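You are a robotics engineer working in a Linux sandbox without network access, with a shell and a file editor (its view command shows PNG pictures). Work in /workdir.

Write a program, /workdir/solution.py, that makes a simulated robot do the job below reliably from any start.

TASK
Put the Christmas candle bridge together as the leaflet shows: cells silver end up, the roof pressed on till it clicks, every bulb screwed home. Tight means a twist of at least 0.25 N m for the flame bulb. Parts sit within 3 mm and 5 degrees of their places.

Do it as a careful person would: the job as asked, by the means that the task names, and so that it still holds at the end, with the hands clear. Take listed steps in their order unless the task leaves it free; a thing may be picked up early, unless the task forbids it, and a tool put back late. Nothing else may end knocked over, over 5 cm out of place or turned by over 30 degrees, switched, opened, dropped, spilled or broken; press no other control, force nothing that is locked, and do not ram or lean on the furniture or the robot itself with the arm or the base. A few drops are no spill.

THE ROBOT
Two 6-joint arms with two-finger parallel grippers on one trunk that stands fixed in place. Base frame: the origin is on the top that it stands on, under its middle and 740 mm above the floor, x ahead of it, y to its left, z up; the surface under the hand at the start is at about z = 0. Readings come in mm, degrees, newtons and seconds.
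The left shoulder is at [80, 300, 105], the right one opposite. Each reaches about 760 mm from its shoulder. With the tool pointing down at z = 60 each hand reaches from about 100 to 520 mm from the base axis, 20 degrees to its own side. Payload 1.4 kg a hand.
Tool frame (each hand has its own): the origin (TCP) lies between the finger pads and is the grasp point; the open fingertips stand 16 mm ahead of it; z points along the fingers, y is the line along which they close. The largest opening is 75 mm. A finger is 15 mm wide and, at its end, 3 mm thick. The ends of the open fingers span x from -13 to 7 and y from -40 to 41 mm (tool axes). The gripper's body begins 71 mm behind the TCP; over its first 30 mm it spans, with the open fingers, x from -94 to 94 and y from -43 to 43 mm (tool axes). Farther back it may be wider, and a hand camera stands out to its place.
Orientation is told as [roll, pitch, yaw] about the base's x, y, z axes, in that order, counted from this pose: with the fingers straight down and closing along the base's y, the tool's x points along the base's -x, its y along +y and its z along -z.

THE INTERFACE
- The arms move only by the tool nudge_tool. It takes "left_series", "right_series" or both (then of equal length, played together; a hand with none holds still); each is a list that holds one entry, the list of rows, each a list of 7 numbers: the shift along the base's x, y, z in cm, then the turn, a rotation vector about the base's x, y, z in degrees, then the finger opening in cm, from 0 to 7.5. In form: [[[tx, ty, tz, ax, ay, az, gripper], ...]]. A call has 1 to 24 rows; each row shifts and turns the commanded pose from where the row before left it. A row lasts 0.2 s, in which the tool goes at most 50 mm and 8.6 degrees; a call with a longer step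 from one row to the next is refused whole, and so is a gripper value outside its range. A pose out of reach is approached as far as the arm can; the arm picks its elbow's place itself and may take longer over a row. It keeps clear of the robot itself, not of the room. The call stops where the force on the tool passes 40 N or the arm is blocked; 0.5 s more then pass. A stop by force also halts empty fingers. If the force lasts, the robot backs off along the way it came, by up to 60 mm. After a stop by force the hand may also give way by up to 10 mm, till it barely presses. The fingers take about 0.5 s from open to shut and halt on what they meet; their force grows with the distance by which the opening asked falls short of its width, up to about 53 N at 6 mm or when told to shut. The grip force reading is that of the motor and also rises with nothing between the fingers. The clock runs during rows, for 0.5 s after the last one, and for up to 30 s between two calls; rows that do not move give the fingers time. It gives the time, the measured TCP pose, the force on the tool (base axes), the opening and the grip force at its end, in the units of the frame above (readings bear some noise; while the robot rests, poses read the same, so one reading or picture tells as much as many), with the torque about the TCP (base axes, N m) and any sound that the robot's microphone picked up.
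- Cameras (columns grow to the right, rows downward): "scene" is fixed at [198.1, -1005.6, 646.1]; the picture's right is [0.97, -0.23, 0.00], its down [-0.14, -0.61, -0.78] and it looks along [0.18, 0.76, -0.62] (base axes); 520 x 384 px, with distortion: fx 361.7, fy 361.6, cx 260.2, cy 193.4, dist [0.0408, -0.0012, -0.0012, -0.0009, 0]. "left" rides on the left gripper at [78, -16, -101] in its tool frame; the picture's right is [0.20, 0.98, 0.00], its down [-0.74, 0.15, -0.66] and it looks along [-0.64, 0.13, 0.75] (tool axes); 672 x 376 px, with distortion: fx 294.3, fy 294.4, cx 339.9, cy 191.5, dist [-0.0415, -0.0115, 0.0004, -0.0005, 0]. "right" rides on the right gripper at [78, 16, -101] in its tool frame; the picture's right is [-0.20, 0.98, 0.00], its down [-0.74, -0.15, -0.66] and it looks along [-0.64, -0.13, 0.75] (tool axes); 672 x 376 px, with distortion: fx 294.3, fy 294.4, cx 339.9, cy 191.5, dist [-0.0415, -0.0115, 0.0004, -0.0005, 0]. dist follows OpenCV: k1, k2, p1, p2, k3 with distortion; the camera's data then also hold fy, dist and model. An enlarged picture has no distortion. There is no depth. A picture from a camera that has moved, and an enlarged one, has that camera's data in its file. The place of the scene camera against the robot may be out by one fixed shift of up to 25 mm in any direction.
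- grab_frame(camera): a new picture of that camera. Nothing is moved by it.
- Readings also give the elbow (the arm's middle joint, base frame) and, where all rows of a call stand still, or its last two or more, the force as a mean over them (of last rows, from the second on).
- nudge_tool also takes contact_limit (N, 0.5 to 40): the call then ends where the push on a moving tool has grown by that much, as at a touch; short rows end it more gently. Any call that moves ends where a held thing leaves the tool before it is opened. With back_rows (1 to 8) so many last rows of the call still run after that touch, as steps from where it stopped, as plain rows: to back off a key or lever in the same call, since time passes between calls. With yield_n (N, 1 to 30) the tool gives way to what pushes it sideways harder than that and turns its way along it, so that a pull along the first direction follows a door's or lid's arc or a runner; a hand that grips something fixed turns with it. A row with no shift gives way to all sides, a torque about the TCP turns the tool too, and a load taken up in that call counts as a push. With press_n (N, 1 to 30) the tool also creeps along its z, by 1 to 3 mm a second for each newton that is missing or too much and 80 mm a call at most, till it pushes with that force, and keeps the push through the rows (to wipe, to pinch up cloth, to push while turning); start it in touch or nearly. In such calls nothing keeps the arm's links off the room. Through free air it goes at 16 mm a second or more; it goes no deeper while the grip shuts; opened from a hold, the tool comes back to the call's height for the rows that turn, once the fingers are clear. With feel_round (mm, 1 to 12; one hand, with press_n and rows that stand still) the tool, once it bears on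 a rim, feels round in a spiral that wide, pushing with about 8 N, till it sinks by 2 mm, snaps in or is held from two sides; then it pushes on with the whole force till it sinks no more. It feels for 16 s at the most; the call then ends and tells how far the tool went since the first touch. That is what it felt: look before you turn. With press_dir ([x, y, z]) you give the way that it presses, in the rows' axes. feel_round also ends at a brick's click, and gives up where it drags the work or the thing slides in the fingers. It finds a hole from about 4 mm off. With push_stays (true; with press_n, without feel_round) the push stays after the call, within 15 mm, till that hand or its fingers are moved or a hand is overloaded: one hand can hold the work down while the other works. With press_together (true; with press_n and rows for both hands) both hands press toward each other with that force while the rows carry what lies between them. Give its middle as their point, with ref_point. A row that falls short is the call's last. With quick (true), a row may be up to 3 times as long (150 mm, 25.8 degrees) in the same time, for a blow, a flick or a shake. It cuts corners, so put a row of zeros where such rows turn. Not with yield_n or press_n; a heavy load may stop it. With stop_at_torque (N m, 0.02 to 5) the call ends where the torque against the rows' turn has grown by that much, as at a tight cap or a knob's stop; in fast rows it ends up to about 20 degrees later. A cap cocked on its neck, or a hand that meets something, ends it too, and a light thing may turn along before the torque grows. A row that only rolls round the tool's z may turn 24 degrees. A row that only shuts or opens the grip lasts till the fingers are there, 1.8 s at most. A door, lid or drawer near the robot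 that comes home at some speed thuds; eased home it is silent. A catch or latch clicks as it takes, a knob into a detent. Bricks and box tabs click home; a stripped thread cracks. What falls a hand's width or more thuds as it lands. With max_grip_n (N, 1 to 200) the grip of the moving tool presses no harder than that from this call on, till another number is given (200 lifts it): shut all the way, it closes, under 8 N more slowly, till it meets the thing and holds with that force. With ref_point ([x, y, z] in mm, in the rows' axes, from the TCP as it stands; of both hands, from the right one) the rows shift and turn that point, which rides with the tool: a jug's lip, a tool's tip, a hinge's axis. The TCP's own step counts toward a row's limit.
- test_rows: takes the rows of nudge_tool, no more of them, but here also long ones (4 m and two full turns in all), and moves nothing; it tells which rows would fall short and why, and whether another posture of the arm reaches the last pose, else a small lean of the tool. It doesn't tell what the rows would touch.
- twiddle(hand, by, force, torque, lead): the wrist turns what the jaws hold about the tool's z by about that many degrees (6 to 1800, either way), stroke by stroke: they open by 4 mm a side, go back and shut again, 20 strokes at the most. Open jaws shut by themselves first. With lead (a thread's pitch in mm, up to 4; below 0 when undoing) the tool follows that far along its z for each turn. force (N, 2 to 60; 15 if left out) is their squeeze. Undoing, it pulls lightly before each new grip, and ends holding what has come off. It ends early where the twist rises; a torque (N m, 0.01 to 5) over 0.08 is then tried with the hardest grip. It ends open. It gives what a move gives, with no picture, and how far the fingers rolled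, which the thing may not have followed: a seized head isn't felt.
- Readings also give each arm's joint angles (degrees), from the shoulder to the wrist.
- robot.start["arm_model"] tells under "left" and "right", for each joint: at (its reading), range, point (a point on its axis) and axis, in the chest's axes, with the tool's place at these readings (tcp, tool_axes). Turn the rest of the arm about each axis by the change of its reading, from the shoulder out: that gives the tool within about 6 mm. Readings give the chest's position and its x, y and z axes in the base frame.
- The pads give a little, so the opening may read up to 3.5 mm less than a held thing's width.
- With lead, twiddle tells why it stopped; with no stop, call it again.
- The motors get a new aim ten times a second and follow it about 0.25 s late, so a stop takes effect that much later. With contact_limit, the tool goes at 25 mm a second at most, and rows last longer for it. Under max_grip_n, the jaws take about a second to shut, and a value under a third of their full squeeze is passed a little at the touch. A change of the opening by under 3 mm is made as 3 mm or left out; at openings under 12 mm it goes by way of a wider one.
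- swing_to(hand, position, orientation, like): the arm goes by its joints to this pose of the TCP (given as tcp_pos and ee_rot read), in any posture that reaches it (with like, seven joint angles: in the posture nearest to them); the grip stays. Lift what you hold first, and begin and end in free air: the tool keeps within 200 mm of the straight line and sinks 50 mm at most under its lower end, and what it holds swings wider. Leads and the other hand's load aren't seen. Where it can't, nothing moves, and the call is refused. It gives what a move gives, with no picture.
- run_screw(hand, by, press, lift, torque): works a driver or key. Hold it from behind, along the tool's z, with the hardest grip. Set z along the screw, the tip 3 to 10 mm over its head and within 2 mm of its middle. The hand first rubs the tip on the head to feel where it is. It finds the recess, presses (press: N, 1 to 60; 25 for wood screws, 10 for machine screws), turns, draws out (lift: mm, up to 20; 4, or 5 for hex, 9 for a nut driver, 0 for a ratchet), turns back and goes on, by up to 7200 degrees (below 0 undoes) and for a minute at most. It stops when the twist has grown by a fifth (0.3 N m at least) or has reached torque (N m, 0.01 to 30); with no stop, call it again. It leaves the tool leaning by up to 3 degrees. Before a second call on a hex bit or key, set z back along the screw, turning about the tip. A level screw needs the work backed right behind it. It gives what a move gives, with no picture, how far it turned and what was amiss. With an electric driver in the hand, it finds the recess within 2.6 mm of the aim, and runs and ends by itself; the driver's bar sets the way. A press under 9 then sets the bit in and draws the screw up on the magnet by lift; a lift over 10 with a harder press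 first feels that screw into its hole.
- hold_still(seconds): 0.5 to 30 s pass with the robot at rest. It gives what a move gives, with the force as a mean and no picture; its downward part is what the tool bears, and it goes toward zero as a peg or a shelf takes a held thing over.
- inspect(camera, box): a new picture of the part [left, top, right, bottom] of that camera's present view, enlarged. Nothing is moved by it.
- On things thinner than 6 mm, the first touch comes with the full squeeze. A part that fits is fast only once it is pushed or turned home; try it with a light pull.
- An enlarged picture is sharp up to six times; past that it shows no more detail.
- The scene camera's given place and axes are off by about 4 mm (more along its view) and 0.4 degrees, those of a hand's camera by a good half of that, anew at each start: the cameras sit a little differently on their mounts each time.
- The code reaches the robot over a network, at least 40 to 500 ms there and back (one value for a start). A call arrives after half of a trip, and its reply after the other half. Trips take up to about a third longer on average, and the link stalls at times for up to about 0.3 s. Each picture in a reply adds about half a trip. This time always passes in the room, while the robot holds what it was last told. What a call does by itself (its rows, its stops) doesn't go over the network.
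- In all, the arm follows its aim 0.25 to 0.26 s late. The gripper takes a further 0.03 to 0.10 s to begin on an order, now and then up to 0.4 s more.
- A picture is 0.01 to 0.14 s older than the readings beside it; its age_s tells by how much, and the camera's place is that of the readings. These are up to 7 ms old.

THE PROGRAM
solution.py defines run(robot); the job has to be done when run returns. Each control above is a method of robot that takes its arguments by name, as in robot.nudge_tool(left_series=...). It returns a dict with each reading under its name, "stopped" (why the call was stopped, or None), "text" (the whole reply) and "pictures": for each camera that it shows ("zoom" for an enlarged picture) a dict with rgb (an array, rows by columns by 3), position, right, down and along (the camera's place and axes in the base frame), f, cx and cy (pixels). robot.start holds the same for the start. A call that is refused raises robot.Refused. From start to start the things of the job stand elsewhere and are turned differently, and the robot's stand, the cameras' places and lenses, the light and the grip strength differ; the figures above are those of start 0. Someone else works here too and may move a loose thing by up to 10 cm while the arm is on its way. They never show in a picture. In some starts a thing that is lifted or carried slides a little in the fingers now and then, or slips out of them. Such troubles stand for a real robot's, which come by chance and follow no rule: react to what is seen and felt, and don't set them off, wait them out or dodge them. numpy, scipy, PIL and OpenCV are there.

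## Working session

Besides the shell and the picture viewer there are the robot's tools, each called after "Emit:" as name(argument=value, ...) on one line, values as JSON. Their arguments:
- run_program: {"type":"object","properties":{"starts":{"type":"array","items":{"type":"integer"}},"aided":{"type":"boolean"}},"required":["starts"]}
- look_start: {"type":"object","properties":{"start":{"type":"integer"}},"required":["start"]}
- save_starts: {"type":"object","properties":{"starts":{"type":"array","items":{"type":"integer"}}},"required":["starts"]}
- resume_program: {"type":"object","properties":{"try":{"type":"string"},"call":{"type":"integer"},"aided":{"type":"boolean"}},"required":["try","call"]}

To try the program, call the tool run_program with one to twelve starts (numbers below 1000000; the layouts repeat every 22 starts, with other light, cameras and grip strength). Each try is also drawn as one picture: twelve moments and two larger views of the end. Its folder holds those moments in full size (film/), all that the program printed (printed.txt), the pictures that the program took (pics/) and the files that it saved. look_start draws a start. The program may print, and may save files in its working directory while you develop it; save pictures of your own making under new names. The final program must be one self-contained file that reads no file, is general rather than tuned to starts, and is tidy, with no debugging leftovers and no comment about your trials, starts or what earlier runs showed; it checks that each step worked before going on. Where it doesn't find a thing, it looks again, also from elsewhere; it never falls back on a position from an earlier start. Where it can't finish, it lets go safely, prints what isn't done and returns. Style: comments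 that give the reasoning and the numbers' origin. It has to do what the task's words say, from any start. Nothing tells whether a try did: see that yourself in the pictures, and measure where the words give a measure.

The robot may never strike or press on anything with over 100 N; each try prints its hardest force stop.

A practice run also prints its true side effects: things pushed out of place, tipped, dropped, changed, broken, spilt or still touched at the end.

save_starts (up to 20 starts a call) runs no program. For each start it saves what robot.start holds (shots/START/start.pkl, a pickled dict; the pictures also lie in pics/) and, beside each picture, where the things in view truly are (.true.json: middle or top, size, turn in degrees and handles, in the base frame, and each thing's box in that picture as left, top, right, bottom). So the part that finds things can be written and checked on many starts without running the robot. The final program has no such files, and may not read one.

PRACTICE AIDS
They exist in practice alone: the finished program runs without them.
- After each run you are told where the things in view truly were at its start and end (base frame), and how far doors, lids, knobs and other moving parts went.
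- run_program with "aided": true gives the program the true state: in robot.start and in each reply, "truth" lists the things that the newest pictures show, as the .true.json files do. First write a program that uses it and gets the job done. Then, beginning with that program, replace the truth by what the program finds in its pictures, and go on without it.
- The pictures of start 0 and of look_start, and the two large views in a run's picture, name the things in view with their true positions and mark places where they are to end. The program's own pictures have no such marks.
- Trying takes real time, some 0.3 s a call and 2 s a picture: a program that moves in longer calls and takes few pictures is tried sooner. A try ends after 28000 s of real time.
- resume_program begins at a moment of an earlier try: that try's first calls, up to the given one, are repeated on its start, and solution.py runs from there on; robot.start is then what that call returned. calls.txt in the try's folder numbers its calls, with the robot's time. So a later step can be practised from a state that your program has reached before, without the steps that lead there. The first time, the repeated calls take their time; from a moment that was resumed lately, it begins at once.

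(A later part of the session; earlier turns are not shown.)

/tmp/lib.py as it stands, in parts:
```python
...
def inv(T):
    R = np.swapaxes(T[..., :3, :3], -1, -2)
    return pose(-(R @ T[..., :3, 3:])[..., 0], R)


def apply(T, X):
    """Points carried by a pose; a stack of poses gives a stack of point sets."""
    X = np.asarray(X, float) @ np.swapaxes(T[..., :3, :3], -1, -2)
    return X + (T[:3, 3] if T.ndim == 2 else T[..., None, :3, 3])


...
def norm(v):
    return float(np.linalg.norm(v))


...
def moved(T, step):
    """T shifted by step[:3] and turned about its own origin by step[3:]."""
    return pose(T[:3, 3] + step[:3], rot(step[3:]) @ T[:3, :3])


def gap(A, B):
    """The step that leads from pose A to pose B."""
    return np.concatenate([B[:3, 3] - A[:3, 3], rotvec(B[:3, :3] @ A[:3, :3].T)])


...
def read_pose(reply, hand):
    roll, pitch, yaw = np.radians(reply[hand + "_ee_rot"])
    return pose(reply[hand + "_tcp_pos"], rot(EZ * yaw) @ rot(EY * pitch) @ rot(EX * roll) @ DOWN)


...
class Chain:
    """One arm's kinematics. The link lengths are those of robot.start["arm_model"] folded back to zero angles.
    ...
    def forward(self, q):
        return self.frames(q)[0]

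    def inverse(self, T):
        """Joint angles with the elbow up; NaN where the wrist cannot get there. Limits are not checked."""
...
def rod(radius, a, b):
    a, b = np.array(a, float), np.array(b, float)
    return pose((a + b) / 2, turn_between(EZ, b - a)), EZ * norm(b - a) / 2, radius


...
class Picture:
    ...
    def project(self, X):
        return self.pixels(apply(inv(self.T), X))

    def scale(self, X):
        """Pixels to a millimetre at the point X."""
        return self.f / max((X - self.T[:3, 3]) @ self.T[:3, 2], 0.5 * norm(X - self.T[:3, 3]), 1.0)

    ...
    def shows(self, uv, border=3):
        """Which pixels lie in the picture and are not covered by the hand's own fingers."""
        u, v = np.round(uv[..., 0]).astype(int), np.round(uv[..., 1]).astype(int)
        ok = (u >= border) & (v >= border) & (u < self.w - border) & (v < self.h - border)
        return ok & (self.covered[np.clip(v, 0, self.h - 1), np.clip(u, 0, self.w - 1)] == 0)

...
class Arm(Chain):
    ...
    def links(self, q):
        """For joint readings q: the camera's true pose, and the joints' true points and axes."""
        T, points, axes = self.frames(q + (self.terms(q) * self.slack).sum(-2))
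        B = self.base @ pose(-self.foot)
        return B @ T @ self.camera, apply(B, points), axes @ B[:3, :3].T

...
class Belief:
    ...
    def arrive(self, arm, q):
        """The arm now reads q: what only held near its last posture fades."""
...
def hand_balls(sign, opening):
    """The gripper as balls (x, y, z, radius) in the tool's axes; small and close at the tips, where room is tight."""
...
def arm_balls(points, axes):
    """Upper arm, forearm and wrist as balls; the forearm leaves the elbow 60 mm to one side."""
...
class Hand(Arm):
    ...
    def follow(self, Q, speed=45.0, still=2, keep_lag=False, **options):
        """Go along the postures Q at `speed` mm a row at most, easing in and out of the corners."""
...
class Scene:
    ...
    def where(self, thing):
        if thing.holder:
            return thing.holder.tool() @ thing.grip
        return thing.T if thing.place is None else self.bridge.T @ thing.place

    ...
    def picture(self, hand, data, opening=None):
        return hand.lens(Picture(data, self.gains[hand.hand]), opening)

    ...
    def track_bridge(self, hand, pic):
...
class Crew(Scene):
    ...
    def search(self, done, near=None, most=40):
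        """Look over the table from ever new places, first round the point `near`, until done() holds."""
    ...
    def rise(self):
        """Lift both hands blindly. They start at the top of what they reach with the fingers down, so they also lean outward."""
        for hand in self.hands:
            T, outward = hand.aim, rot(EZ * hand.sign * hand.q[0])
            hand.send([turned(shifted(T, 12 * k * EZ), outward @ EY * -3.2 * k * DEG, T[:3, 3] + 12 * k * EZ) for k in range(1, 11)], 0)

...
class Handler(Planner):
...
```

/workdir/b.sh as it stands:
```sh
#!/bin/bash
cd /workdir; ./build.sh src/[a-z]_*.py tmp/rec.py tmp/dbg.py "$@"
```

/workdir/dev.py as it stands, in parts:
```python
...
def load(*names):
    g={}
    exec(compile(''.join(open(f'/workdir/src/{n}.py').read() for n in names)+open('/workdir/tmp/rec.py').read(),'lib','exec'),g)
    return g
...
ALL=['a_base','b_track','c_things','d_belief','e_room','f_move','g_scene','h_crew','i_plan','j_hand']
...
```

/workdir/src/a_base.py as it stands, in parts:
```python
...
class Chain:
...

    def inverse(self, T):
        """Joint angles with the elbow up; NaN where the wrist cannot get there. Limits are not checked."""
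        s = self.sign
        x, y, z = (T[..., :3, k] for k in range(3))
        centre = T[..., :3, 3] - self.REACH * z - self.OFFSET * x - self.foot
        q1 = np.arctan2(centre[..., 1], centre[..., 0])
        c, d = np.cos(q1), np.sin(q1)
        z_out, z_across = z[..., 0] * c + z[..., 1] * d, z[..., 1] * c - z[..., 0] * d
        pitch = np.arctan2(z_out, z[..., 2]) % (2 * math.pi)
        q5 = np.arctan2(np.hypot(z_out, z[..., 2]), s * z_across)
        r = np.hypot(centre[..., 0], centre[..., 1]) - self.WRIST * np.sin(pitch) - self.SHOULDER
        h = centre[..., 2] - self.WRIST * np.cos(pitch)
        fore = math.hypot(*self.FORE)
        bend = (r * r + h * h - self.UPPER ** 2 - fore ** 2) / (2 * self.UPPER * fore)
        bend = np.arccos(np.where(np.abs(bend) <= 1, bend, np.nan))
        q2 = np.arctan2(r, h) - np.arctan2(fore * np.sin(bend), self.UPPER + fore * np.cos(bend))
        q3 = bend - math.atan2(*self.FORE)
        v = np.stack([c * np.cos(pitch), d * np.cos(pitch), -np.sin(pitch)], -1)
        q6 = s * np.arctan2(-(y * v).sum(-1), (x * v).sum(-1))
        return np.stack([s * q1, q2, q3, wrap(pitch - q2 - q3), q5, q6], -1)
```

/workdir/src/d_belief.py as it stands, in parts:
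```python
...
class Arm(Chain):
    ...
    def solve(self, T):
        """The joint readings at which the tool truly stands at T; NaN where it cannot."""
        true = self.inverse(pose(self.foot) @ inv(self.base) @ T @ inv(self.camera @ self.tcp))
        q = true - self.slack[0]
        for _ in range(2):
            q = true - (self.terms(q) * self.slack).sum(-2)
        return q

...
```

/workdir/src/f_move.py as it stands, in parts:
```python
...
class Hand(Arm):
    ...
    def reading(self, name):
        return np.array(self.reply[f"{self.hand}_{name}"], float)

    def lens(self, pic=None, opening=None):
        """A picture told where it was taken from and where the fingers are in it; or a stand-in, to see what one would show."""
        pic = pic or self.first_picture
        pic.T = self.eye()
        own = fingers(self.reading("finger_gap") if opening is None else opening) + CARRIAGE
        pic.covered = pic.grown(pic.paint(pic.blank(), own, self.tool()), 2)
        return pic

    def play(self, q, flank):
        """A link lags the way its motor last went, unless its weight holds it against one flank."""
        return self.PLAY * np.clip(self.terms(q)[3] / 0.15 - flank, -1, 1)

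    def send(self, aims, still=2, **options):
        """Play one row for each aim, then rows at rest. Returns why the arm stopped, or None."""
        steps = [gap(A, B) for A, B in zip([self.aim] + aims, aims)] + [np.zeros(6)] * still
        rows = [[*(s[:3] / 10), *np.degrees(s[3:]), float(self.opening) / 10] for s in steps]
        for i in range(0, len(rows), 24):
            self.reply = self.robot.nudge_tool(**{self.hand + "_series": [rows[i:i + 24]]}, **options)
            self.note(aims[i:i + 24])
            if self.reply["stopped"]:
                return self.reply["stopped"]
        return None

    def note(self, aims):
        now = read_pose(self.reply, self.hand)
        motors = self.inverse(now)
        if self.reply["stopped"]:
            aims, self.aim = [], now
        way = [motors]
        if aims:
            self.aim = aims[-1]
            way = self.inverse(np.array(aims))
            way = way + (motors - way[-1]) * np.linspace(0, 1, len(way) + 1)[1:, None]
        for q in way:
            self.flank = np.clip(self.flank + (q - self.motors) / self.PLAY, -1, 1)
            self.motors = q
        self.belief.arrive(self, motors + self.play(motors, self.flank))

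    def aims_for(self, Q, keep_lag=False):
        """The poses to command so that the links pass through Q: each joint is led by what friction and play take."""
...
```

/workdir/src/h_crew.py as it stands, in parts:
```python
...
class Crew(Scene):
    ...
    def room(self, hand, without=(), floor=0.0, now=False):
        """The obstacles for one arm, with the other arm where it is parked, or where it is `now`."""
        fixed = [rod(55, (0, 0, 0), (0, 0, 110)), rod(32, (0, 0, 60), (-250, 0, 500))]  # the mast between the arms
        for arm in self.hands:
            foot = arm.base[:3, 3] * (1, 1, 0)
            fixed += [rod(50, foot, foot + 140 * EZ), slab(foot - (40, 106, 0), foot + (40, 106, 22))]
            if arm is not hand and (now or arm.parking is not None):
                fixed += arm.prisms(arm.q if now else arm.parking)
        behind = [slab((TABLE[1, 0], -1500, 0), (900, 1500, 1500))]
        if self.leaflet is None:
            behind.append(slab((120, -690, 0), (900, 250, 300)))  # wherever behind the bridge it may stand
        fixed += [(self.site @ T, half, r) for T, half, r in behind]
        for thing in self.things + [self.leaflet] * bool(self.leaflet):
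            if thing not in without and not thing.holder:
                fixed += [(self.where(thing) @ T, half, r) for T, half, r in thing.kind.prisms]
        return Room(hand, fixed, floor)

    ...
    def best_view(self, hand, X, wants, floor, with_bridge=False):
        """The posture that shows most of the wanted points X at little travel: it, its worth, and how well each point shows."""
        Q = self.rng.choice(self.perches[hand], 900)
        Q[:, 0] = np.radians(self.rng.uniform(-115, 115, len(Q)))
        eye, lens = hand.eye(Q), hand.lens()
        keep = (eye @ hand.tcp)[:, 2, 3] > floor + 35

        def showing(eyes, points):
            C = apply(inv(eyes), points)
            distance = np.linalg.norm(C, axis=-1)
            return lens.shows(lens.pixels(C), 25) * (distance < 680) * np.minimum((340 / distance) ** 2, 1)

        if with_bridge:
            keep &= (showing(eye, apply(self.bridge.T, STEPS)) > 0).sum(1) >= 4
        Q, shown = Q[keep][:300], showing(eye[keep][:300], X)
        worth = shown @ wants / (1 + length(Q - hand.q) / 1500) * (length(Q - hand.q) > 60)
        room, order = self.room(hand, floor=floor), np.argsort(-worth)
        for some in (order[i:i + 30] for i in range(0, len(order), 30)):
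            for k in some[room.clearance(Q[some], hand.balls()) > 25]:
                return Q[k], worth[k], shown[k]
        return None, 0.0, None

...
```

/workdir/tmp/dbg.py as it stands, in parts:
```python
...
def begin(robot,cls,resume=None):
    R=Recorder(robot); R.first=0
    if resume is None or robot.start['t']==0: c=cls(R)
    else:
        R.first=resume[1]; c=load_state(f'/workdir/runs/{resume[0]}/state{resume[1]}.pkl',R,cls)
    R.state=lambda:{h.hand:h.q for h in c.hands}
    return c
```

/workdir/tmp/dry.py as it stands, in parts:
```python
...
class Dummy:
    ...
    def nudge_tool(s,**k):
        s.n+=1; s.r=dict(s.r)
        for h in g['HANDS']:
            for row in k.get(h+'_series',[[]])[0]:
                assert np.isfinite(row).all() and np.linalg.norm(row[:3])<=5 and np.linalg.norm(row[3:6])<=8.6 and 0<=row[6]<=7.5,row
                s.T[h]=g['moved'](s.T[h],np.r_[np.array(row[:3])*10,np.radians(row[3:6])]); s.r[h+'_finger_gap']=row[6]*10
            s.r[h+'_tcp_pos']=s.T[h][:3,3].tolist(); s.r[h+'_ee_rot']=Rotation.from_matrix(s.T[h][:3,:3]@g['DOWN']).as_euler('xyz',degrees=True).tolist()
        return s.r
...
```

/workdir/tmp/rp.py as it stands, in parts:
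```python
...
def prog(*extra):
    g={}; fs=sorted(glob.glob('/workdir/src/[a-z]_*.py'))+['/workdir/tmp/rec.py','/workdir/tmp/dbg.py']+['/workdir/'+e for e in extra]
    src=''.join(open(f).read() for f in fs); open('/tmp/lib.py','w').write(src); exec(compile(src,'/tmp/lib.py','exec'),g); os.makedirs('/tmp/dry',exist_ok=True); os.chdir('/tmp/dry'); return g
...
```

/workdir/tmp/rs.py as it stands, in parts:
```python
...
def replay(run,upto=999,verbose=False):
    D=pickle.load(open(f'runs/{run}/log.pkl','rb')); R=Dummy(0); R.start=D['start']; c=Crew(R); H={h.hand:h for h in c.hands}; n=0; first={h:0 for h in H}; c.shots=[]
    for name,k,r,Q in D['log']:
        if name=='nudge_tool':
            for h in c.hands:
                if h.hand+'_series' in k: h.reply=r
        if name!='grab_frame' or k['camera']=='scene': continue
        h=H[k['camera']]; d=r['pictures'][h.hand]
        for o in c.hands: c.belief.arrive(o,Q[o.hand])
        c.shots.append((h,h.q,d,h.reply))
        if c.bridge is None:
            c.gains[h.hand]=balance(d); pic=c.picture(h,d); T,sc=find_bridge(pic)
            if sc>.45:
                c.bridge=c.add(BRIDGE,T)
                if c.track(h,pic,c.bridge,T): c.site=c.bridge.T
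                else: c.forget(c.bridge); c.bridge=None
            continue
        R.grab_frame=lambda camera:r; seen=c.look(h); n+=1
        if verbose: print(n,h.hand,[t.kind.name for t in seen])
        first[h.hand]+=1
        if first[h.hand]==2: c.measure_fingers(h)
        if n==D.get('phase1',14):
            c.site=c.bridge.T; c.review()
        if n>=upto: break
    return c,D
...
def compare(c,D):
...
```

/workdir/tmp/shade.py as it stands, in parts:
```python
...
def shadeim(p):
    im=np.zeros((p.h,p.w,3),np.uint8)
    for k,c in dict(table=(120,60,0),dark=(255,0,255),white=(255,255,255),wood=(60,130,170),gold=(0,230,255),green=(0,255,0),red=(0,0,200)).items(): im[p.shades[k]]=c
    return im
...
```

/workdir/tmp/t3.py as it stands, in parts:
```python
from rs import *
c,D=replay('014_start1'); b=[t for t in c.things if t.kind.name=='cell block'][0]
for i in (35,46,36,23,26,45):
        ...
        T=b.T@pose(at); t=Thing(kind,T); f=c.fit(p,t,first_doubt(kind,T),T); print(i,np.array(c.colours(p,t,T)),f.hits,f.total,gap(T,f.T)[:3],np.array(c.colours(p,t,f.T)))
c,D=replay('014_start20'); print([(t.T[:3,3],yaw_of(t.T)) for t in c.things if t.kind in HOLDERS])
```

View /workdir/tmp/a.png

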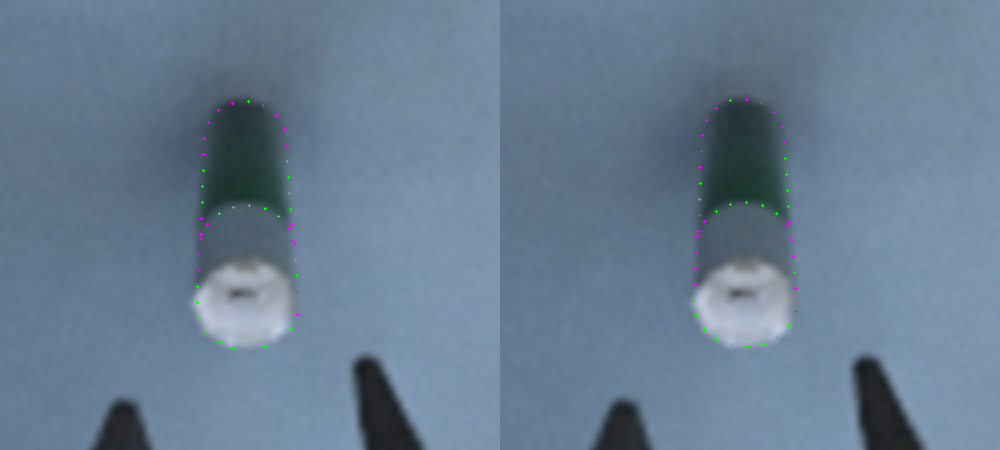

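```bash
cd /workdir && ./py - <<'EOF'
from dev import *
g=load(*ALL); globals().update(g)
D=pickle.load(open('runs/016_start12/log.pkl','rb'))
L=[l for l in D['log'] if l[0]=='nudge_tool']
for n,k,r,Q in L[-5:]: print(list(k),len(list(k.values())[0][0]),r['t'],r['left_joint angles'],r['right_joint angles'],r['stopped'],r['text'][:150].replace('\n',' | '))
ch=Chain(D['start'],'right'); T=read_pose(D['start'],'right')
for i,(n,k,r,Q) in enumerate(L):
    for row in k.get('right_series',[[]])[0]:
        T=moved(T,np.r_[np.array(row[:3])*10,np.radians(row[3:6])])
        if i>=len(L)-2: print(np.degrees(ch.inverse(T)).round(1),T[:3,3].round())
    if i>=len(L)-3: print('--',read_pose(r,'right')[:3,3],np.degrees(ch.inverse(read_pose(r,'right'))))
EOF
```

```text
['right_series'] 24 124.6 [-75.3, -0.3, 0.0, 79.6, 80.2, 90.1, 0.0] [53.3, 32.6, 0.0, 31.7, 79.5, 140.3, 117.0] None t: 124.6 | left_tcp_pos: [133.5, 581.8, 232.9] | left_ee_rot: [0.1, -20.5, 75.3] | left_ft_force: [0.7, 0.5, 0.6] | left_ft_torque: [0.01, -0.04, 0.01] | left_f
['right_series'] 12 125.5 [-75.3, -0.3, 0.0, 79.6, 80.2, 90.1, 0.0] [53.1, 31.7, 0.0, 34.1, 79.3, 140.4, 117.1] None t: 125.5 | left_tcp_pos: [133.5, 581.9, 232.9] | left_ee_rot: [0.1, -20.5, 75.3] | left_ft_force: [0.2, 0.4, 0.3] | left_ft_torque: [-0.04, -0.04, 0.04] | left_
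['right_series'] 24 127.2 [-75.3, -0.3, 0.0, 79.6, 80.2, 90.1, 0.0] [53.3, 39.7, 0.0, 19.1, 82.0, 140.3, 113.8] None t: 127.2 | left_tcp_pos: [133.4, 581.9, 232.9] | left_ee_rot: [0.1, -20.5, 75.3] | left_ft_force: [0.1, 1.0, -0.6] | left_ft_torque: [-0.03, -0.04, 0.04] | left
['right_series'] 8 129.5 [-75.3, -0.3, 0.0, 79.6, 80.2, 90.1, 0.0] [61.5, 13.4, 0.0, 51.3, 82.3, 118.2, 108.9] None t: 129.5 | left_tcp_pos: [133.4, 581.9, 233.0] | left_ee_rot: [0.1, -20.5, 75.3] | left_ft_force: [0.1, 0.0, 0.3] | left_mean force: [0.45, 0.7, 0.51] | left_ft
['right_series'] 22 132.8 [-75.3, -0.3, 0.0, 79.6, 80.2, 90.1, 0.0] [32.2, 42.2, 0.0, 17.9, 53.6, 156.3, 91.7] None t: 132.8 | left_tcp_pos: [133.5, 581.9, 233.0] | left_ee_rot: [0.1, -20.5, 75.3] | left_ft_force: [0.6, 0.5, 0.3] | left_ft_torque: [-0.03, -0.02, 0.01] | left_
-- [449.   51.4 333.8] [ 53.33  39.62  19.25  81.99 140.27 113.82]
[ 78.   31.4  48.6  69.   84.2 108.8] [112. 222. 238.]
[ 80.1  31.4  49.8  68.2  79.6 108.2] [ 79. 224. 236.]
[ 82.2  31.4  51.   67.3  74.9 107.6] [ 47. 223. 236.]
[ 84.3  31.3  52.3  66.5  70.2 106.9] [ 16. 220. 236.]
[ 86.   31.3  53.3  65.8  66.3 106.4] [-10. 216. 237.]
[ 86.   31.3  53.3  65.8  66.3 106.4] [-10. 216. 237.]
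[ 86.   31.3  53.3  65.8  66.3 106.4] [-10. 216. 237.]
[ 86.   31.3  53.3  65.8  66.3 106.4] [-10. 216. 237.]
-- [297.2  48.9 327.4] [ 61.47  13.36  51.3   82.26 118.16 108.87]
[ 83.4  25.8  57.2  67.9  72.  107. ] [ 26. 196. 247.]
[ 80.7  21.4  59.3  70.5  77.7 107.5] [ 61. 176. 256.]
[ 77.8  18.   60.1  73.2  83.3 107.9] [ 96. 156. 266.]
[ 74.9  15.5  60.   75.8  88.9 108.2] [131. 136. 275.]
[ 71.8  13.7  59.2  78.1  94.4 108.4] [166. 116. 285.]
[ 68.7  12.5  58.1  80.   99.9 108.5] [201.  97. 295.]
[ 65.3  11.8  56.7  81.2 105.2 108.4] [237.  77. 304.]
[ 61.9  11.7  55.2  81.7 110.5 108.1] [272.  57. 314.]
[ 58.4  12.   53.6  81.4 115.6 107.7] [307.  37. 323.]
[ 53.2  10.   57.7  80.8 112.1 106.4] [323.  12. 312.]
[ 46.1   7.2  63.1  79.9 107.4 104.7] [340. -21. 298.]
[ 38.7   4.4  68.8  79.1 102.4 102.9] [353. -57. 284.]
[ 30.9   1.3  74.9  78.2  97.2 101. ] [360. -95. 269.]
[22.9 -1.8 81.1 77.2 91.8 99.1] [ 362. -131.  255.]
[15.  -4.9 87.2 76.3 86.5 97.2] [ 359. -164.  241.]
[ 7.3 -7.9 93.1 75.4 81.3 95.3] [ 352. -194.  229.]
[  0.4 -10.6  98.5  74.6  76.7  93.6] [ 344. -217.  219.]
[ -4.3 -12.4 102.1  74.1  73.6  92.5] [ 338. -232.  212.]
[ -6.6 -13.3 103.8  73.8  72.1  92. ] [ 334. -238.  209.]
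[ -6.6 -13.3 103.8  73.8  72.1  92. ] [ 334. -238.  209.]
[ -6.6 -13.3 103.8  73.8  72.1  92. ] [ 334. -238.  209.]
[ -6.6 -13.3 103.8  73.8  72.1  92. ] [ 334. -238.  209.]
-- [ 593.9 -122.5  403.5] [ 32.23    nan    nan    nan 156.31  91.86]
```

```bash
cd /workdir && ./py - <<'EOF'
from dev import *
g=load(*ALL); globals().update(g)
D=pickle.load(open('runs/016_start12/log.pkl','rb'))
L=[l for l in D['log'] if l[0]=='nudge_tool']
ch=Chain(D['start'],'right'); T=read_pose(D['start'],'right'); t=0; shown=False
for i,(n,k,r,Q) in enumerate(L):
    W=[]
    for row in k.get('right_series',[[]])[0]:
        T=moved(T,np.r_[np.array(row[:3])*10,np.radians(row[3:6])]); W.append(T)
    e=gap(T,read_pose(r,'right')); extra=[l for l in r['text'].split('\n') if not l.startswith(('left_','right_','chest','t:','right joints','left joints'))]
    if i>len(L)-12: print(i,len(W),round(r['t']-t,1),e[:3],np.degrees(e[3:]),r['right_joint angles'],extra,r['stopped'])
    t=r['t']
    if norm(e[:3])>30 and not shown:
        shown=True
        for w in W: print('   ',np.degrees(ch.inverse(w)).round(1),w[:3,3].round())
        print(r['text'])
EOF
```

```text
27 13 3.9 [-0.81  0.56 -1.52] [ 0.54  0.81 -0.64] [-64.2, -15.6, 0.0, 106.1, 81.3, 57.9, 62.6] [] None
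28 24 6.1 [ 1.62 -0.18  1.35] [-1.07 -0.1  -0.61] [71.2, 27.4, 0.0, 74.7, 50.3, 41.5, 59.9] [] None
29 3 1.3 [1.42 0.52 2.15] [-0.8  -0.17 -0.38] [71.2, 27.6, 0.0, 74.4, 50.3, 41.3, 59.7] [] None
30 10 3.3 [-0.51  1.23  0.81] [0.63 0.24 0.79] [101.1, 18.8, 0.0, 71.4, 63.5, 83.0, 93.7] [] None
31 22 2.5 [ 95.32 160.33  52.51] [ 12.51 -23.63 -13.89] [94.1, -6.4, 0.0, 89.6, 62.7, 97.8, 101.6] ["right hand out of reach, approached as far as the arm can: row 6 (row 6: the arm would meet the robot's body; short by 12.0 mm and 2.0 degrees)"] None
    [99.9 15.4 73.9 63.5 85.6 95.3] [-72. 130. 214.]
    [98.3  9.8 78.  62.8 89.3 97.3] [-47. 119. 228.]
    [96.5  3.6 82.7 62.8 93.4 99.6] [-20. 102. 240.]
    [ 94.9  -2.2  87.   62.7  97.2 101.7] [  5.  84. 249.]
    [ 93.9  -5.6  89.6  62.7  99.4 102.9] [ 19.  73. 254.]
    [ 94.9  -8.   89.4  63.9  97.2 101.6] [  7.  60. 266.]
    [ 96.  -10.8  88.4  64.1  94.5 101.1] [ -7.  49. 290.]
    [ 97.6 -13.4  89.5  65.1  92.8 100.5] [-20.  32. 295.]
    [100.7 -18.1  91.7  67.1  89.8  99.3] [-41.  -0. 301.]
    [103.9 -23.1  94.1  69.2  86.6  98.1] [-60. -36. 306.]
    [107.2 -28.1  96.5  71.4  83.4  96.9] [-76. -73. 308.]
    [110.4 -33.   98.9  73.5  80.3  95.7] [ -87. -111.  309.]
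    [113.3 -37.3 100.9  75.3  77.5  94.6] [ -93. -143.  309.]
    [114.3 -38.9 102.2  75.9  76.3  94.4] [ -95. -155.  306.]
    [112.  -37.  105.6  73.   75.8  98.7] [ -96. -134.  289.]
    [110.  -35.7 109.3  71.1  75.4 102.1] [ -94. -121.  268.]
    [108.  -34.1 113.   69.2  74.9 105.4] [ -91. -108.  246.]
    [106.  -32.6 116.7  67.3  74.4 108.7] [-86. -98. 223.]
    [104.5 -31.4 119.4  65.9  74.1 111.2] [-82. -92. 206.]
    [104.5 -31.4 119.4  65.9  74.1 111.2] [-82. -92. 206.]
    [104.5 -31.4 119.4  65.9  74.1 111.2] [-82. -92. 206.]
    [104.5 -31.4 119.4  65.9  74.1 111.2] [-82. -92. 206.]
t: 116.2
left_tcp_pos: [133.5, 581.8, 232.8]
left_ee_rot: [0.1, -20.5, 75.3]
left_ft_force: [0.2, 0.7, 0.5]
left_ft_torque: [-0.07, -0.07, 0.05]
left_finger_gap: 0.0
left_finger_force: 39.2
left_joint angles: [-75.3, -0.2, 0.0, 79.6, 80.2, 90.1, 0.0]
left_elbow: [64.9, 317.9, 369.1]
right_tcp_pos: [13.4, 68.8, 258.7]
right_ee_rot: [34.9, 0.2, -9.9]
right_ft_force: [0.6, 1.2, 0.6]
right_ft_torque: [0.07, 0.01, 0.04]
right_finger_gap: 0.0
right_finger_force: 42.7
right_joint angles: [94.1, -6.4, 0.0, 89.6, 62.7, 97.8, 101.6]
right_elbow: [60.9, -309.9, 367.1]
right hand out of reach, approached as far as the arm can: row 6 (row 6: the arm would meet the robot's body; short by 12.0 mm and 2.0 degrees)
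right joints allow a turn about the tool's z of: [10.0, 0.0]
chest position: [0.0, 0.1, 105.0]
chest axes: [[1.0, 0.0, 0.0], [0.0, 1.0, 0.0], [0.0, 0.0, 1.0]]
32 15 3.8 [101.23 168.95  65.74] [ 16.7  -21.16 -19.29] [88.6, -12.8, 0.0, 98.5, 50.1, 93.7, 91.9] ["right hand out of reach, approached as far as the arm can: row 12 (row 12: the arm would meet the robot's body; short by 15.0 mm and 2.0 degrees)"] None
33 24 4.6 [121.42 451.35  75.09] [-29.47 -20.17  42.05] [53.3, 32.6, 0.0, 31.7, 79.5, 140.3, 117.0] ['right hand out of reach, approached as far as the arm can: row 15 (row 15: joint 6 at its end (1 is at the shoulder); short by 6.0 mm and 2.0 degrees)'] None
34 12 0.9 [309.46 566.12  72.32] [-45.36  -7.86  93.69] [53.1, 31.7, 0.0, 34.1, 79.3, 140.4, 117.1] ['right hand out of reach, approached as far as the arm can: row 1 (row 1: joint 6 at its end (1 is at the shoulder); short by 27.0 mm and 6.0 degrees)'] None
35 24 1.7 [ 304.72 -167.14   93.57] [ -9.  -40.7 -54.6] [53.3, 39.7, 0.0, 19.1, 82.0, 140.3, 113.8] ['right hand out of reach, approached as far as the arm can: row 1 (row 1: joint 4 at its end (1 is at the shoulder); short by 29.0 mm and 4.0 degrees)'] None
36 8 2.3 [ 306.87 -166.81   90.07] [ -9.03 -43.33 -52.47] [61.5, 13.4, 0.0, 51.3, 82.3, 118.2, 108.9] [] None
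37 22 3.3 [259.71 115.58 194.18] [-52.54 -52.22 -23.64] [32.2, 42.2, 0.0, 17.9, 53.6, 156.3, 91.7] ['right hand out of reach, approached as far as the arm can: row 9 (row 9: the arm is stretched; short by 17.0 mm and 3.0 degrees)'] None
```

```bash
cd /workdir
cat > tmp/m2.py <<'EOF'
def run(robot):
    c=begin(robot,Handler); h=c.hands[1]; rng=np.random.default_rng(1); out=[]
    h.parking=None; c.rise(); c.hands[0].follow(np.radians([[-75,0,80,80,90,0]])); h.follow(np.radians([[30,-15,92,84,90,0]]))
    for n in range(260):
        while True:
            q=np.radians(rng.uniform((10,-30,40,0,40,-110),(120,70,140,84,140,110))); T=h.forward(q)
            if T[2,3]>10 and norm(T[:2,3]-(0,0))<230 and T[2,2]<0: break
        Q=np.linspace(h.q,q,25)[1:]; A=[h.aim]+list(h.forward(Q)); rows=[[*(s[:3]/10),*np.degrees(s[3:]),7.5] for s in map(gap,A,A[1:])]
        r=robot.test_rows(right_series=[rows]); out.append((Q,r['text']))
        if n<4: print(r['text'][:700],list(r)[:8])
    pickle.dump(out,open('probe.pkl','wb'))
EOF
./b.sh tmp/m2.py; cp runs/016_start12/film/$(ls runs/016_start12/film | tail -3 | head -1) tmp/a.png; ls runs/016_start12/film
```

```text
00_0s.png
01_14s.png
02_20s.png
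03_34s.png
04_49s.png
05_60s.png
06_65s.png
07_80s.png
08_99s.png
09_116s.png
10_125s.png
11_133s.png
```

Emit:
run_program(starts=[12], aided=true)

```text
start 12: the program ran to its end; ended at 72 s after 264 calls; force stops 0; side effects: none; picture: runs/017_start12/film.png
truly, at the start (base frame, mm): drip dish middle [499.0, 310.0, 6.0], turned -133.0 degrees; candle sleeve middle [332.0, 181.0, 31.0], turned -169.0 degrees; drip dish middle [158.0, 64.0, 6.0], turned 21.0 degrees; candle sleeve middle [320.0, 400.0, 31.0], turned -101.0 degrees; drip dish middle [255.0, 61.0, 6.0], turned -110.0 degrees; candle sleeve middle [228.0, 293.0, 31.0], turned -63.0 degrees; drip dish middle [82.0, 169.0, 6.0], turned -144.0 degrees; candle sleeve middle [327.0, 355.0, 10.0], turned 90.0 degrees; drip dish middle [209.0, -119.0, 6.0], turned 167.0 degrees; candle sleeve middle [370.0, 245.0, 43.0], turned -37.0 degrees; green cell middle [189.0, -312.0, 25.0], turned -136.0 degrees; flame bulb middle [338.0, -611.0, 10.0], turned -89.0 degrees; flame bulb middle [433.0, -611.0, 10.0], turned 155.0 degrees; flame bulb middle [483.0, -409.0, 10.0], turned 142.0 degrees; flame bulb middle [340.0, -359.0, 10.0], turned 55.0 degrees; flame bulb middle [480.0, -459.0, 10.0], turned 180.0 degrees
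truly, at the end (base frame, mm): drip dish middle [499.0, 310.0, 6.0], turned -133.0 degrees; candle sleeve middle [332.0, 181.0, 31.0], turned -169.0 degrees; drip dish middle [158.0, 64.0, 6.0], turned 21.0 degrees; candle sleeve middle [320.0, 400.0, 31.0], turned -101.0 degrees; drip dish middle [255.0, 61.0, 6.0], turned -110.0 degrees; candle sleeve middle [228.0, 293.0, 31.0], turned -63.0 degrees; drip dish middle [82.0, 169.0, 6.0], turned -144.0 degrees; candle sleeve middle [327.0, 355.0, 10.0], turned 90.0 degrees; drip dish middle [209.0, -119.0, 6.0], turned 167.0 degrees; candle sleeve middle [370.0, 245.0, 43.0], turned -37.0 degrees; green cell middle [247.0, -204.0, 25.0], turned -133.0 degrees; green cell middle [189.0, -312.0, 25.0], turned -136.0 degrees; flame bulb middle [338.0, -611.0, 10.0], turned -89.0 degrees; flame bulb middle [433.0, -611.0, 10.0], turned 155.0 degrees; flame bulb middle [483.0, -409.0, 10.0], turned 142.0 degrees; flame bulb middle [340.0, -359.0, 10.0], turned 55.0 degrees
every row is in reach ['stopped', 'text', 'every row is in reach', 'truth', 'pictures']
every row is in reach ['stopped', 'text', 'every row is in reach', 'truth', 'pictures']
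every row is in reach ['stopped', 'text', 'every row is in reach', 'truth', 'pictures']
every row is in reach ['stopped', 'text', 'every row is in reach', 'truth', 'pictures']
```

View /workdir/tmp/a.png

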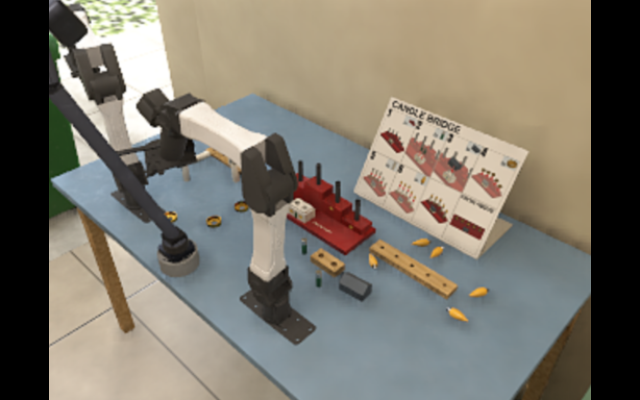

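```bash
cd /workdir && cat > tmp/d2.py <<'EOF'
from rp import *
g=prog(); globals().update(g)
from dry import Dummy
out=pickle.load(open('/workdir/runs/017_start12/probe.pkl','rb')); c=Handler(Dummy(12)); h=c.hands[1]
import collections
print(collections.Counter(re.sub(r'[-\d.]+','N',t)[:130] for Q,t in out).most_common(6))
F=[];H=[]
for Q,t in out:
    m=re.search(r"row (\d+): the arm would meet the robot's body",t); n=re.search(r'row (\d+)',t)
    k=int(n[1])-1 if n else 24
    F+=list(Q[max(k-8,0):k])
    if m and int(m[1])-1==k: H.append(Q[k])
H+=[np.radians([94.9,-8,89.4,63.9,97.2,101.6])]
F,H=np.array(F),np.array(H); print(len(F),len(H))
def pts(Q):
    eye,p,a=h.links(Q); B=hand_balls(1,75); L,th=arm_balls(p,a); return np.concatenate([apply(eye@h.tcp,B[:,:3]),L],1),np.r_[B[:,3],th]
XF,r=pts(F); XH,_=pts(H)
def seg(X,a,b):
    a,b=np.array(a,float),np.array(b,float); s=np.clip((X-a)@(b-a)/((b-a)@(b-a)),0,1); return np.linalg.norm(X-a-s[...,None]*(b-a),axis=-1)
def d(X,p): return np.minimum(seg(X,(p[0],0,60),(p[1],0,500))-p[2],seg(X,(p[3],0,0),(p[3],0,p[5]))-p[4])-r
from scipy.optimize import minimize
p0=np.array([0,-250,32,0,55,80.])
print('now: hits',np.sort(d(XH,p0).min(1)).round(),'free',np.sort(d(XF,p0).min(1))[:20].round())
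f=lambda p:(np.maximum(d(XH,p).min(1),0)**2).sum()+(np.minimum(d(XF,p).min(1),0)**2).sum()
res=minimize(f,p0,method='Powell'); p=res.x; print(p,res.fun); print('hits',np.sort(d(XH,p).min(1)).round(),'free',np.sort(d(XF,p).min(1))[:20].round())
D=d(XH,p); k=D.argmin(1)
for i in np.argsort(-d(XH,p0).min(1))[:14]: print(XH[i,k[i]].round(),r[k[i]].round(),k[i],len(r),np.degrees(H[i]).round())
EOF
./py tmp/d2.py
```

```text
[('every row is in reach', 171), ("right hand would fall short: row N, N (row N: the arm would meet the robot's body; short by N mm and N degrees; no clear posture r", 16), ("right hand would fall short: row N (row N: the arm would meet the robot's body; short by N mm and N degrees; no clear posture reac", 15), ("right hand would fall short: row N, N, N (row N: the arm would meet the robot's body; short by N mm and N degrees; no clear postur", 14), ("right hand would fall short: row N, N, N, N, N, N, N (row N: the arm would meet the robot's body; short by N mm and N degrees; no ", 11), ("right hand would fall short: row N, N, N, N (row N: the arm would meet the robot's body; short by N mm and N degrees; no clear pos", 10)]
2080 90
now: hits [-50. -40. -36. -34. -32. -31. -30. -28. -27. -24. -23. -23. -23. -22. -22. -21. -19. -17. -16. -14. -14. -13. -13. -13. -11. -10. -10.  -6.  -6.  -4.  -3.  -2.  -1.   0.   0.   2.   5.   6.   7.
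   7.   7.   7.   7.   8.   9.  10.  10.  10.  11.  12.  15.  17.  17.  18.  19.  20.  20.  22.  23.  23.  25.  27.  28.  28.  29.  31.  31.  31.  32.  33.  34.  35.  37.  37.  40.  46.  46.  46.
  48.  50.  52.  55.  57.  57.  58.  64.  64.  66.  70.  88.] free [-27. -22. -21. -21. -17. -17. -16. -15. -15. -15. -14. -14. -13. -13. -13. -13. -12. -12. -11. -11.]
[  24.79 -137.12   17.2   -41.79   47.95   98.5 ] 13089.597442200658
hits [-34. -32. -32. -26. -22. -22. -21. -20. -19. -18. -18. -18. -18. -18. -17. -17. -17. -17. -16. -16. -16. -16. -16. -16. -15. -15. -15. -15. -15. -14. -14. -14. -13. -13. -13. -13. -12. -12. -12.
 -11. -11. -11. -11. -11. -11. -11. -10. -10.  -9.  -9.  -9.  -9.  -8.  -8.  -8.  -7.  -7.  -7.  -6.  -6.  -6.  -6.  -6.  -5.  -5.  -4.  -4.  -4.  -4.  -4.  -4.  -3.  -3.  -2.  -2.  -1.  -1.   0.
   0.   0.   1.   1.   1.   1.   2.   6.   6.  35.  41.  93.] free [-16. -14. -11. -11. -10. -10.  -9.  -9.  -8.  -7.  -7.  -7.  -6.  -5.  -5.  -5.  -5.  -4.  -4.  -4.]
[ 96. -80. 273.] 52.0 101 111 [ 81.  50.  48.  66.  72. -17.]
[-131.   17.  531.] 18.0 97 111 [101.   1.  62.  43.  88.  98.]
[-116.    7.  464.] 2.0 3 111 [104. -19.  78.  37.  72.  85.]
[-73.  11. 481.] 40.0 108 111 [113.  23.  48.  31. 134. -36.]
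[-101.   -1.  435.] 2.0 0 111 [100.  -4.  51.  82.  75.  55.]
[-122.  -11.  487.] 2.0 3 111 [110. -24.  81.  39.  50. -37.]
[-114.  -14.  443.] 2.0 0 111 [104.  -7.  54.  66.  44. -78.]
[ 32.  32. 290.] 40.0 107 111 [ 95.  24.  97.  23.  89. -47.]
[-89.  15. 427.] 18.0 97 111 [95. -1. 72. 26. 79. 51.]
[-70.  18. 377.] 12.0 69 111 [103. -23. 110.  18.  93. -26.]
[-100.  -13.  402.] 2.0 0 111 [ 99. -18.  78.  48.  51. -40.]
[-79.  -7. 386.] 12.0 69 111 [ 99.  -5.  79.  44.  49. -97.]
[-114.   16.  466.] 6.0 40 111 [97. 10. 43. 58. 40. -6.]
[-31.  99. 139.] 18.0 97 111 [ 90.  34.  74.  55. 102.  50.]
```

```bash
cd /workdir && python3 - <<'EOF'
s=open('src/h_crew.py').read()
s=s.replace("fixed = [rod(55, (0, 0, 0), (0, 0, 110)), rod(32, (0, 0, 60), (-250, 0, 500))]","fixed = [rod(58, (-12, 0, 0), (-12, 0, 115)), rod(30, (22, 0, 60), (-175, 0, 600))]")
s=s.replace("self.rng.uniform(-115, 115, len(Q))","self.rng.uniform(-115, 85, len(Q))")
open('src/h_crew.py','w').write(s)
s=open('src/f_move.py').read()
a=s.index("            self.note(aims[i:i + 24])"); b=s.index("        way = [motors]")
s=s[:a]+'''            stop = self.note(aims[i:i + 24])
            if stop:
                return stop
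        return None

    def note(self, aims):
        """Take in the reply to a move. After a stop, or a row that fell short, the next rows count from where the tool is."""
        now = read_pose(self.reply, self.hand)
        motors = self.inverse(now)
        if np.isnan(motors).any():
            motors = np.radians(np.delete(self.reading("joint angles"), 2))
        stop = self.reply["stopped"] or ("out of reach" if "out of reach" in self.reply["text"] else None)
        if stop:
            aims, self.aim = [], now
'''+s[b:]
s=s.replace('''        self.belief.arrive(self, motors + self.play(motors, self.flank))
''','''        self.belief.arrive(self, motors + self.play(motors, self.flank))
        return stop
''')
s=s.replace("way = way + (motors - way[-1]) * np.linspace(0, 1, len(way) + 1)[1:, None]","way = np.nan_to_num(way - way[-1]) + way[-1] + (motors - way[-1]) * np.linspace(0, 1, len(way) + 1)[1:, None]")
open('src/f_move.py','w').write(s)
s=open('tmp/dry.py').read()
s=s.replace("s.n+=1; s.r=dict(s.r)","s.n+=1; s.r=dict(s.r,text='')")
open('tmp/dry.py','w').write(s)
EOF
sed -n 20,62p src/f_move.py
cat > tmp/d3.py <<'EOF'
from rs import *
rows=[]; L=[]
for r in ['015_start0','015_start3','015_start8','015_start7','015_start5','015_start11','014_start1','014_start20']:
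    c,D=replay(r); m=compare(c,D)
    for (n,x),t in D['truth'].items():
        if n!='green cell': continue
        X=m(x); cand=[]
        for i,(h,q,d,rep) in enumerate(c.shots):
            h.reply=rep; c.belief.arrive(h,q); p=h.lens(); uv=p.project(X)
            if p.shows(uv,25) and apply(inv(p.T),X)[2]>0: cand.append((norm(X-p.T[:3,3]),i))
        ims=[]
        for dist,i in sorted(cand)[:7]:
            h,q,d,h.reply=c.shots[i]; c.belief.arrive(h,q); p=c.picture(h,d); c.track_bridge(h,p); u,v=p.project(X); w=45*p.scale(X); k=50/w
            M=np.array([[k,0,50-k*u],[0,k,50-k*v]]); a=cv2.warpAffine(p.rgb.clip(0,255).astype(np.uint8)[...,::-1],M,(100,100),flags=cv2.INTER_CUBIC); cv2.putText(a,f'{r[9:]}:{i} d{dist:.0f}',(2,10),0,.35,(255,255,255))
            ims.append(np.hstack([a,cv2.warpAffine(shadeim(p),M,(100,100),flags=cv2.INTER_NEAREST)]))
        ims+=[np.zeros((100,200,3),np.uint8)]*(7-len(ims)); rows.append(np.hstack(ims))
cv2.imwrite('tmp/a.png',np.vstack(rows[:13]))
EOF
./py tmp/d3.py | grep -v median; cat tmp/shade.py | head -12
```

```text
        self.opening, self.load, self.parking = 75.0, None, None
        self.first_picture = Picture(robot.start["pictures"][hand])

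    def reading(self, name):
        return np.array(self.reply[f"{self.hand}_{name}"], float)

    def lens(self, pic=None, opening=None):
        """A picture told where it was taken from and where the fingers are in it; or a stand-in, to see what one would show."""
        pic = pic or self.first_picture
        pic.T = self.eye()
        own = fingers(self.reading("finger_gap") if opening is None else opening) + CARRIAGE
        pic.covered = pic.grown(pic.paint(pic.blank(), own, self.tool()), 2)
        return pic

    def play(self, q, flank):
        """A link lags the way its motor last went, unless its weight holds it against one flank."""
        return self.PLAY * np.clip(self.terms(q)[3] / 0.15 - flank, -1, 1)

    def send(self, aims, still=2, **options):
        """Play one row for each aim, then rows at rest. Returns why the arm stopped, or None."""
        steps = [gap(A, B) for A, B in zip([self.aim] + aims, aims)] + [np.zeros(6)] * still
        rows = [[*(s[:3] / 10), *np.degrees(s[3:]), float(self.opening) / 10] for s in steps]
        for i in range(0, len(rows), 24):
            self.reply = self.robot.nudge_tool(**{self.hand + "_series": [rows[i:i + 24]]}, **options)
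            stop = self.note(aims[i:i + 24])
            if stop:
                return stop
        return None

    def note(self, aims):
        """Take in the reply to a move. After a stop, or a row that fell short, the next rows count from where the tool is."""
        now = read_pose(self.reply, self.hand)
        motors = self.inverse(now)
        if np.isnan(motors).any():
            motors = np.radians(np.delete(self.reading("joint angles"), 2))
        stop = self.reply["stopped"] or ("out of reach" if "out of reach" in self.reply["text"] else None)
        if stop:
            aims, self.aim = [], now
        way = [motors]
        if aims:
            self.aim = aims[-1]
            way = self.inverse(np.array(aims))
            way = np.nan_to_num(way - way[-1]) + way[-1] + (motors - way[-1]) * np.linspace(0, 1, len(way) + 1)[1:, None]
  MISSING green cell (472.0, -322.0, 25.0) 0
  MISSING green cell (323.0, -214.0, 25.0) 0
from dev import *
g=load('a_base','b_track','c_things'); globals().update(g)
def shadeim(p):
    im=np.zeros((p.h,p.w,3),np.uint8)
    for k,c in dict(table=(120,60,0),dark=(255,0,255),white=(255,255,255),wood=(60,130,170),gold=(0,230,255),green=(0,255,0),red=(0,0,200)).items(): im[p.shades[k]]=c
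    return im
if __name__=='__main__':
  ims=[]
  for run,idx in (('008_start6',(5,10,14)),('008_start20',(4,9,17))):
    L=pickle.load(open(f'runs/{run}/log.pkl','rb'))['log']
    for i in idx:
        p=Picture(L[i]['pic']); m=(p.rgb[...,2]>1.1*p.rgb[...,0])&(p.rgb[...,1]>60); p=Picture(L[i]['pic'],TABLE_BLUE/np.median(p.rgb[m],0))Traceback (most recent call last):
  File "/workdir/tmp/d3.py", line 4, in <module>
    c,D=replay(r); m=compare(c,D)
                     ~~~~~~~^^^^^
  File "/workdir/tmp/rs.py", line 53, in compare
    k=names[n]; m=sorted([(norm(apply(u.T,k.centre)-x),u) for u in c.things if u.kind is k],key=lambda a:a[0])
      ~~~~~^^^
KeyError: 'bulb holder'
```

View /workdir/tmp/a.png

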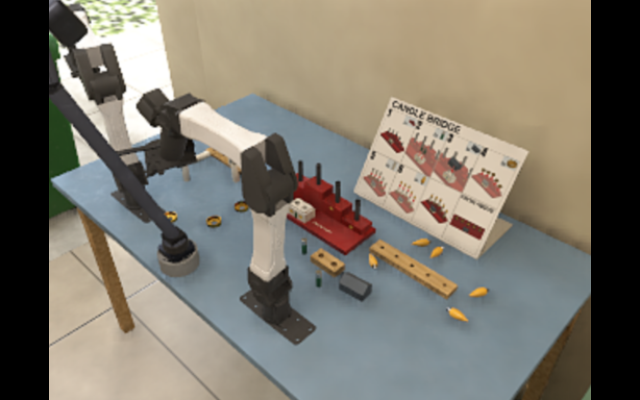

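```bash
cd /workdir && python3 - <<'EOF'
s=open('src/a_base.py').read()
s=s.replace('''    def inverse(self, T):
        """Joint angles with the elbow up; NaN where the wrist cannot get there. Limits are not checked."""''','''    def inverse(self, T, strict=False):
        """Joint angles with the elbow up, limits unchecked. Out of reach they are the nearest, or NaN if `strict`."""''')
s=s.replace("np.where(np.abs(bend) <= 1, bend, np.nan)","np.where(strict & (np.abs(bend) > 1), np.nan, bend.clip(-1, 1))")
open('src/a_base.py','w').write(s)
s=open('src/d_belief.py').read()
s=s.replace("inv(self.camera @ self.tcp))\n","inv(self.camera @ self.tcp), strict=True)\n")
open('src/d_belief.py','w').write(s)
s=open('src/f_move.py').read()
s=s.replace('''        if np.isnan(motors).any():
            motors = np.radians(np.delete(self.reading("joint angles"), 2))
''','')
s=s.replace("np.nan_to_num(way - way[-1]) + way[-1] + (motors","way + (motors")
open('src/f_move.py','w').write(s)
s=open('tmp/rs.py').read()
s=s.replace("        k=names[n]; m=","        if n not in names: continue\n        k=names[n]; m=")
open('tmp/rs.py','w').write(s)
EOF
./py tmp/d3.py | grep -v median
```

```text
  MISSING green cell (472.0, -322.0, 25.0) 0
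  MISSING green cell (323.0, -214.0, 25.0) 0
  MISSING green cell (197.0, -84.0, 25.0) 0
  off drip dish [343. 276.   6.] [-0.5  -0.05 -4.03] 3 0 7
```

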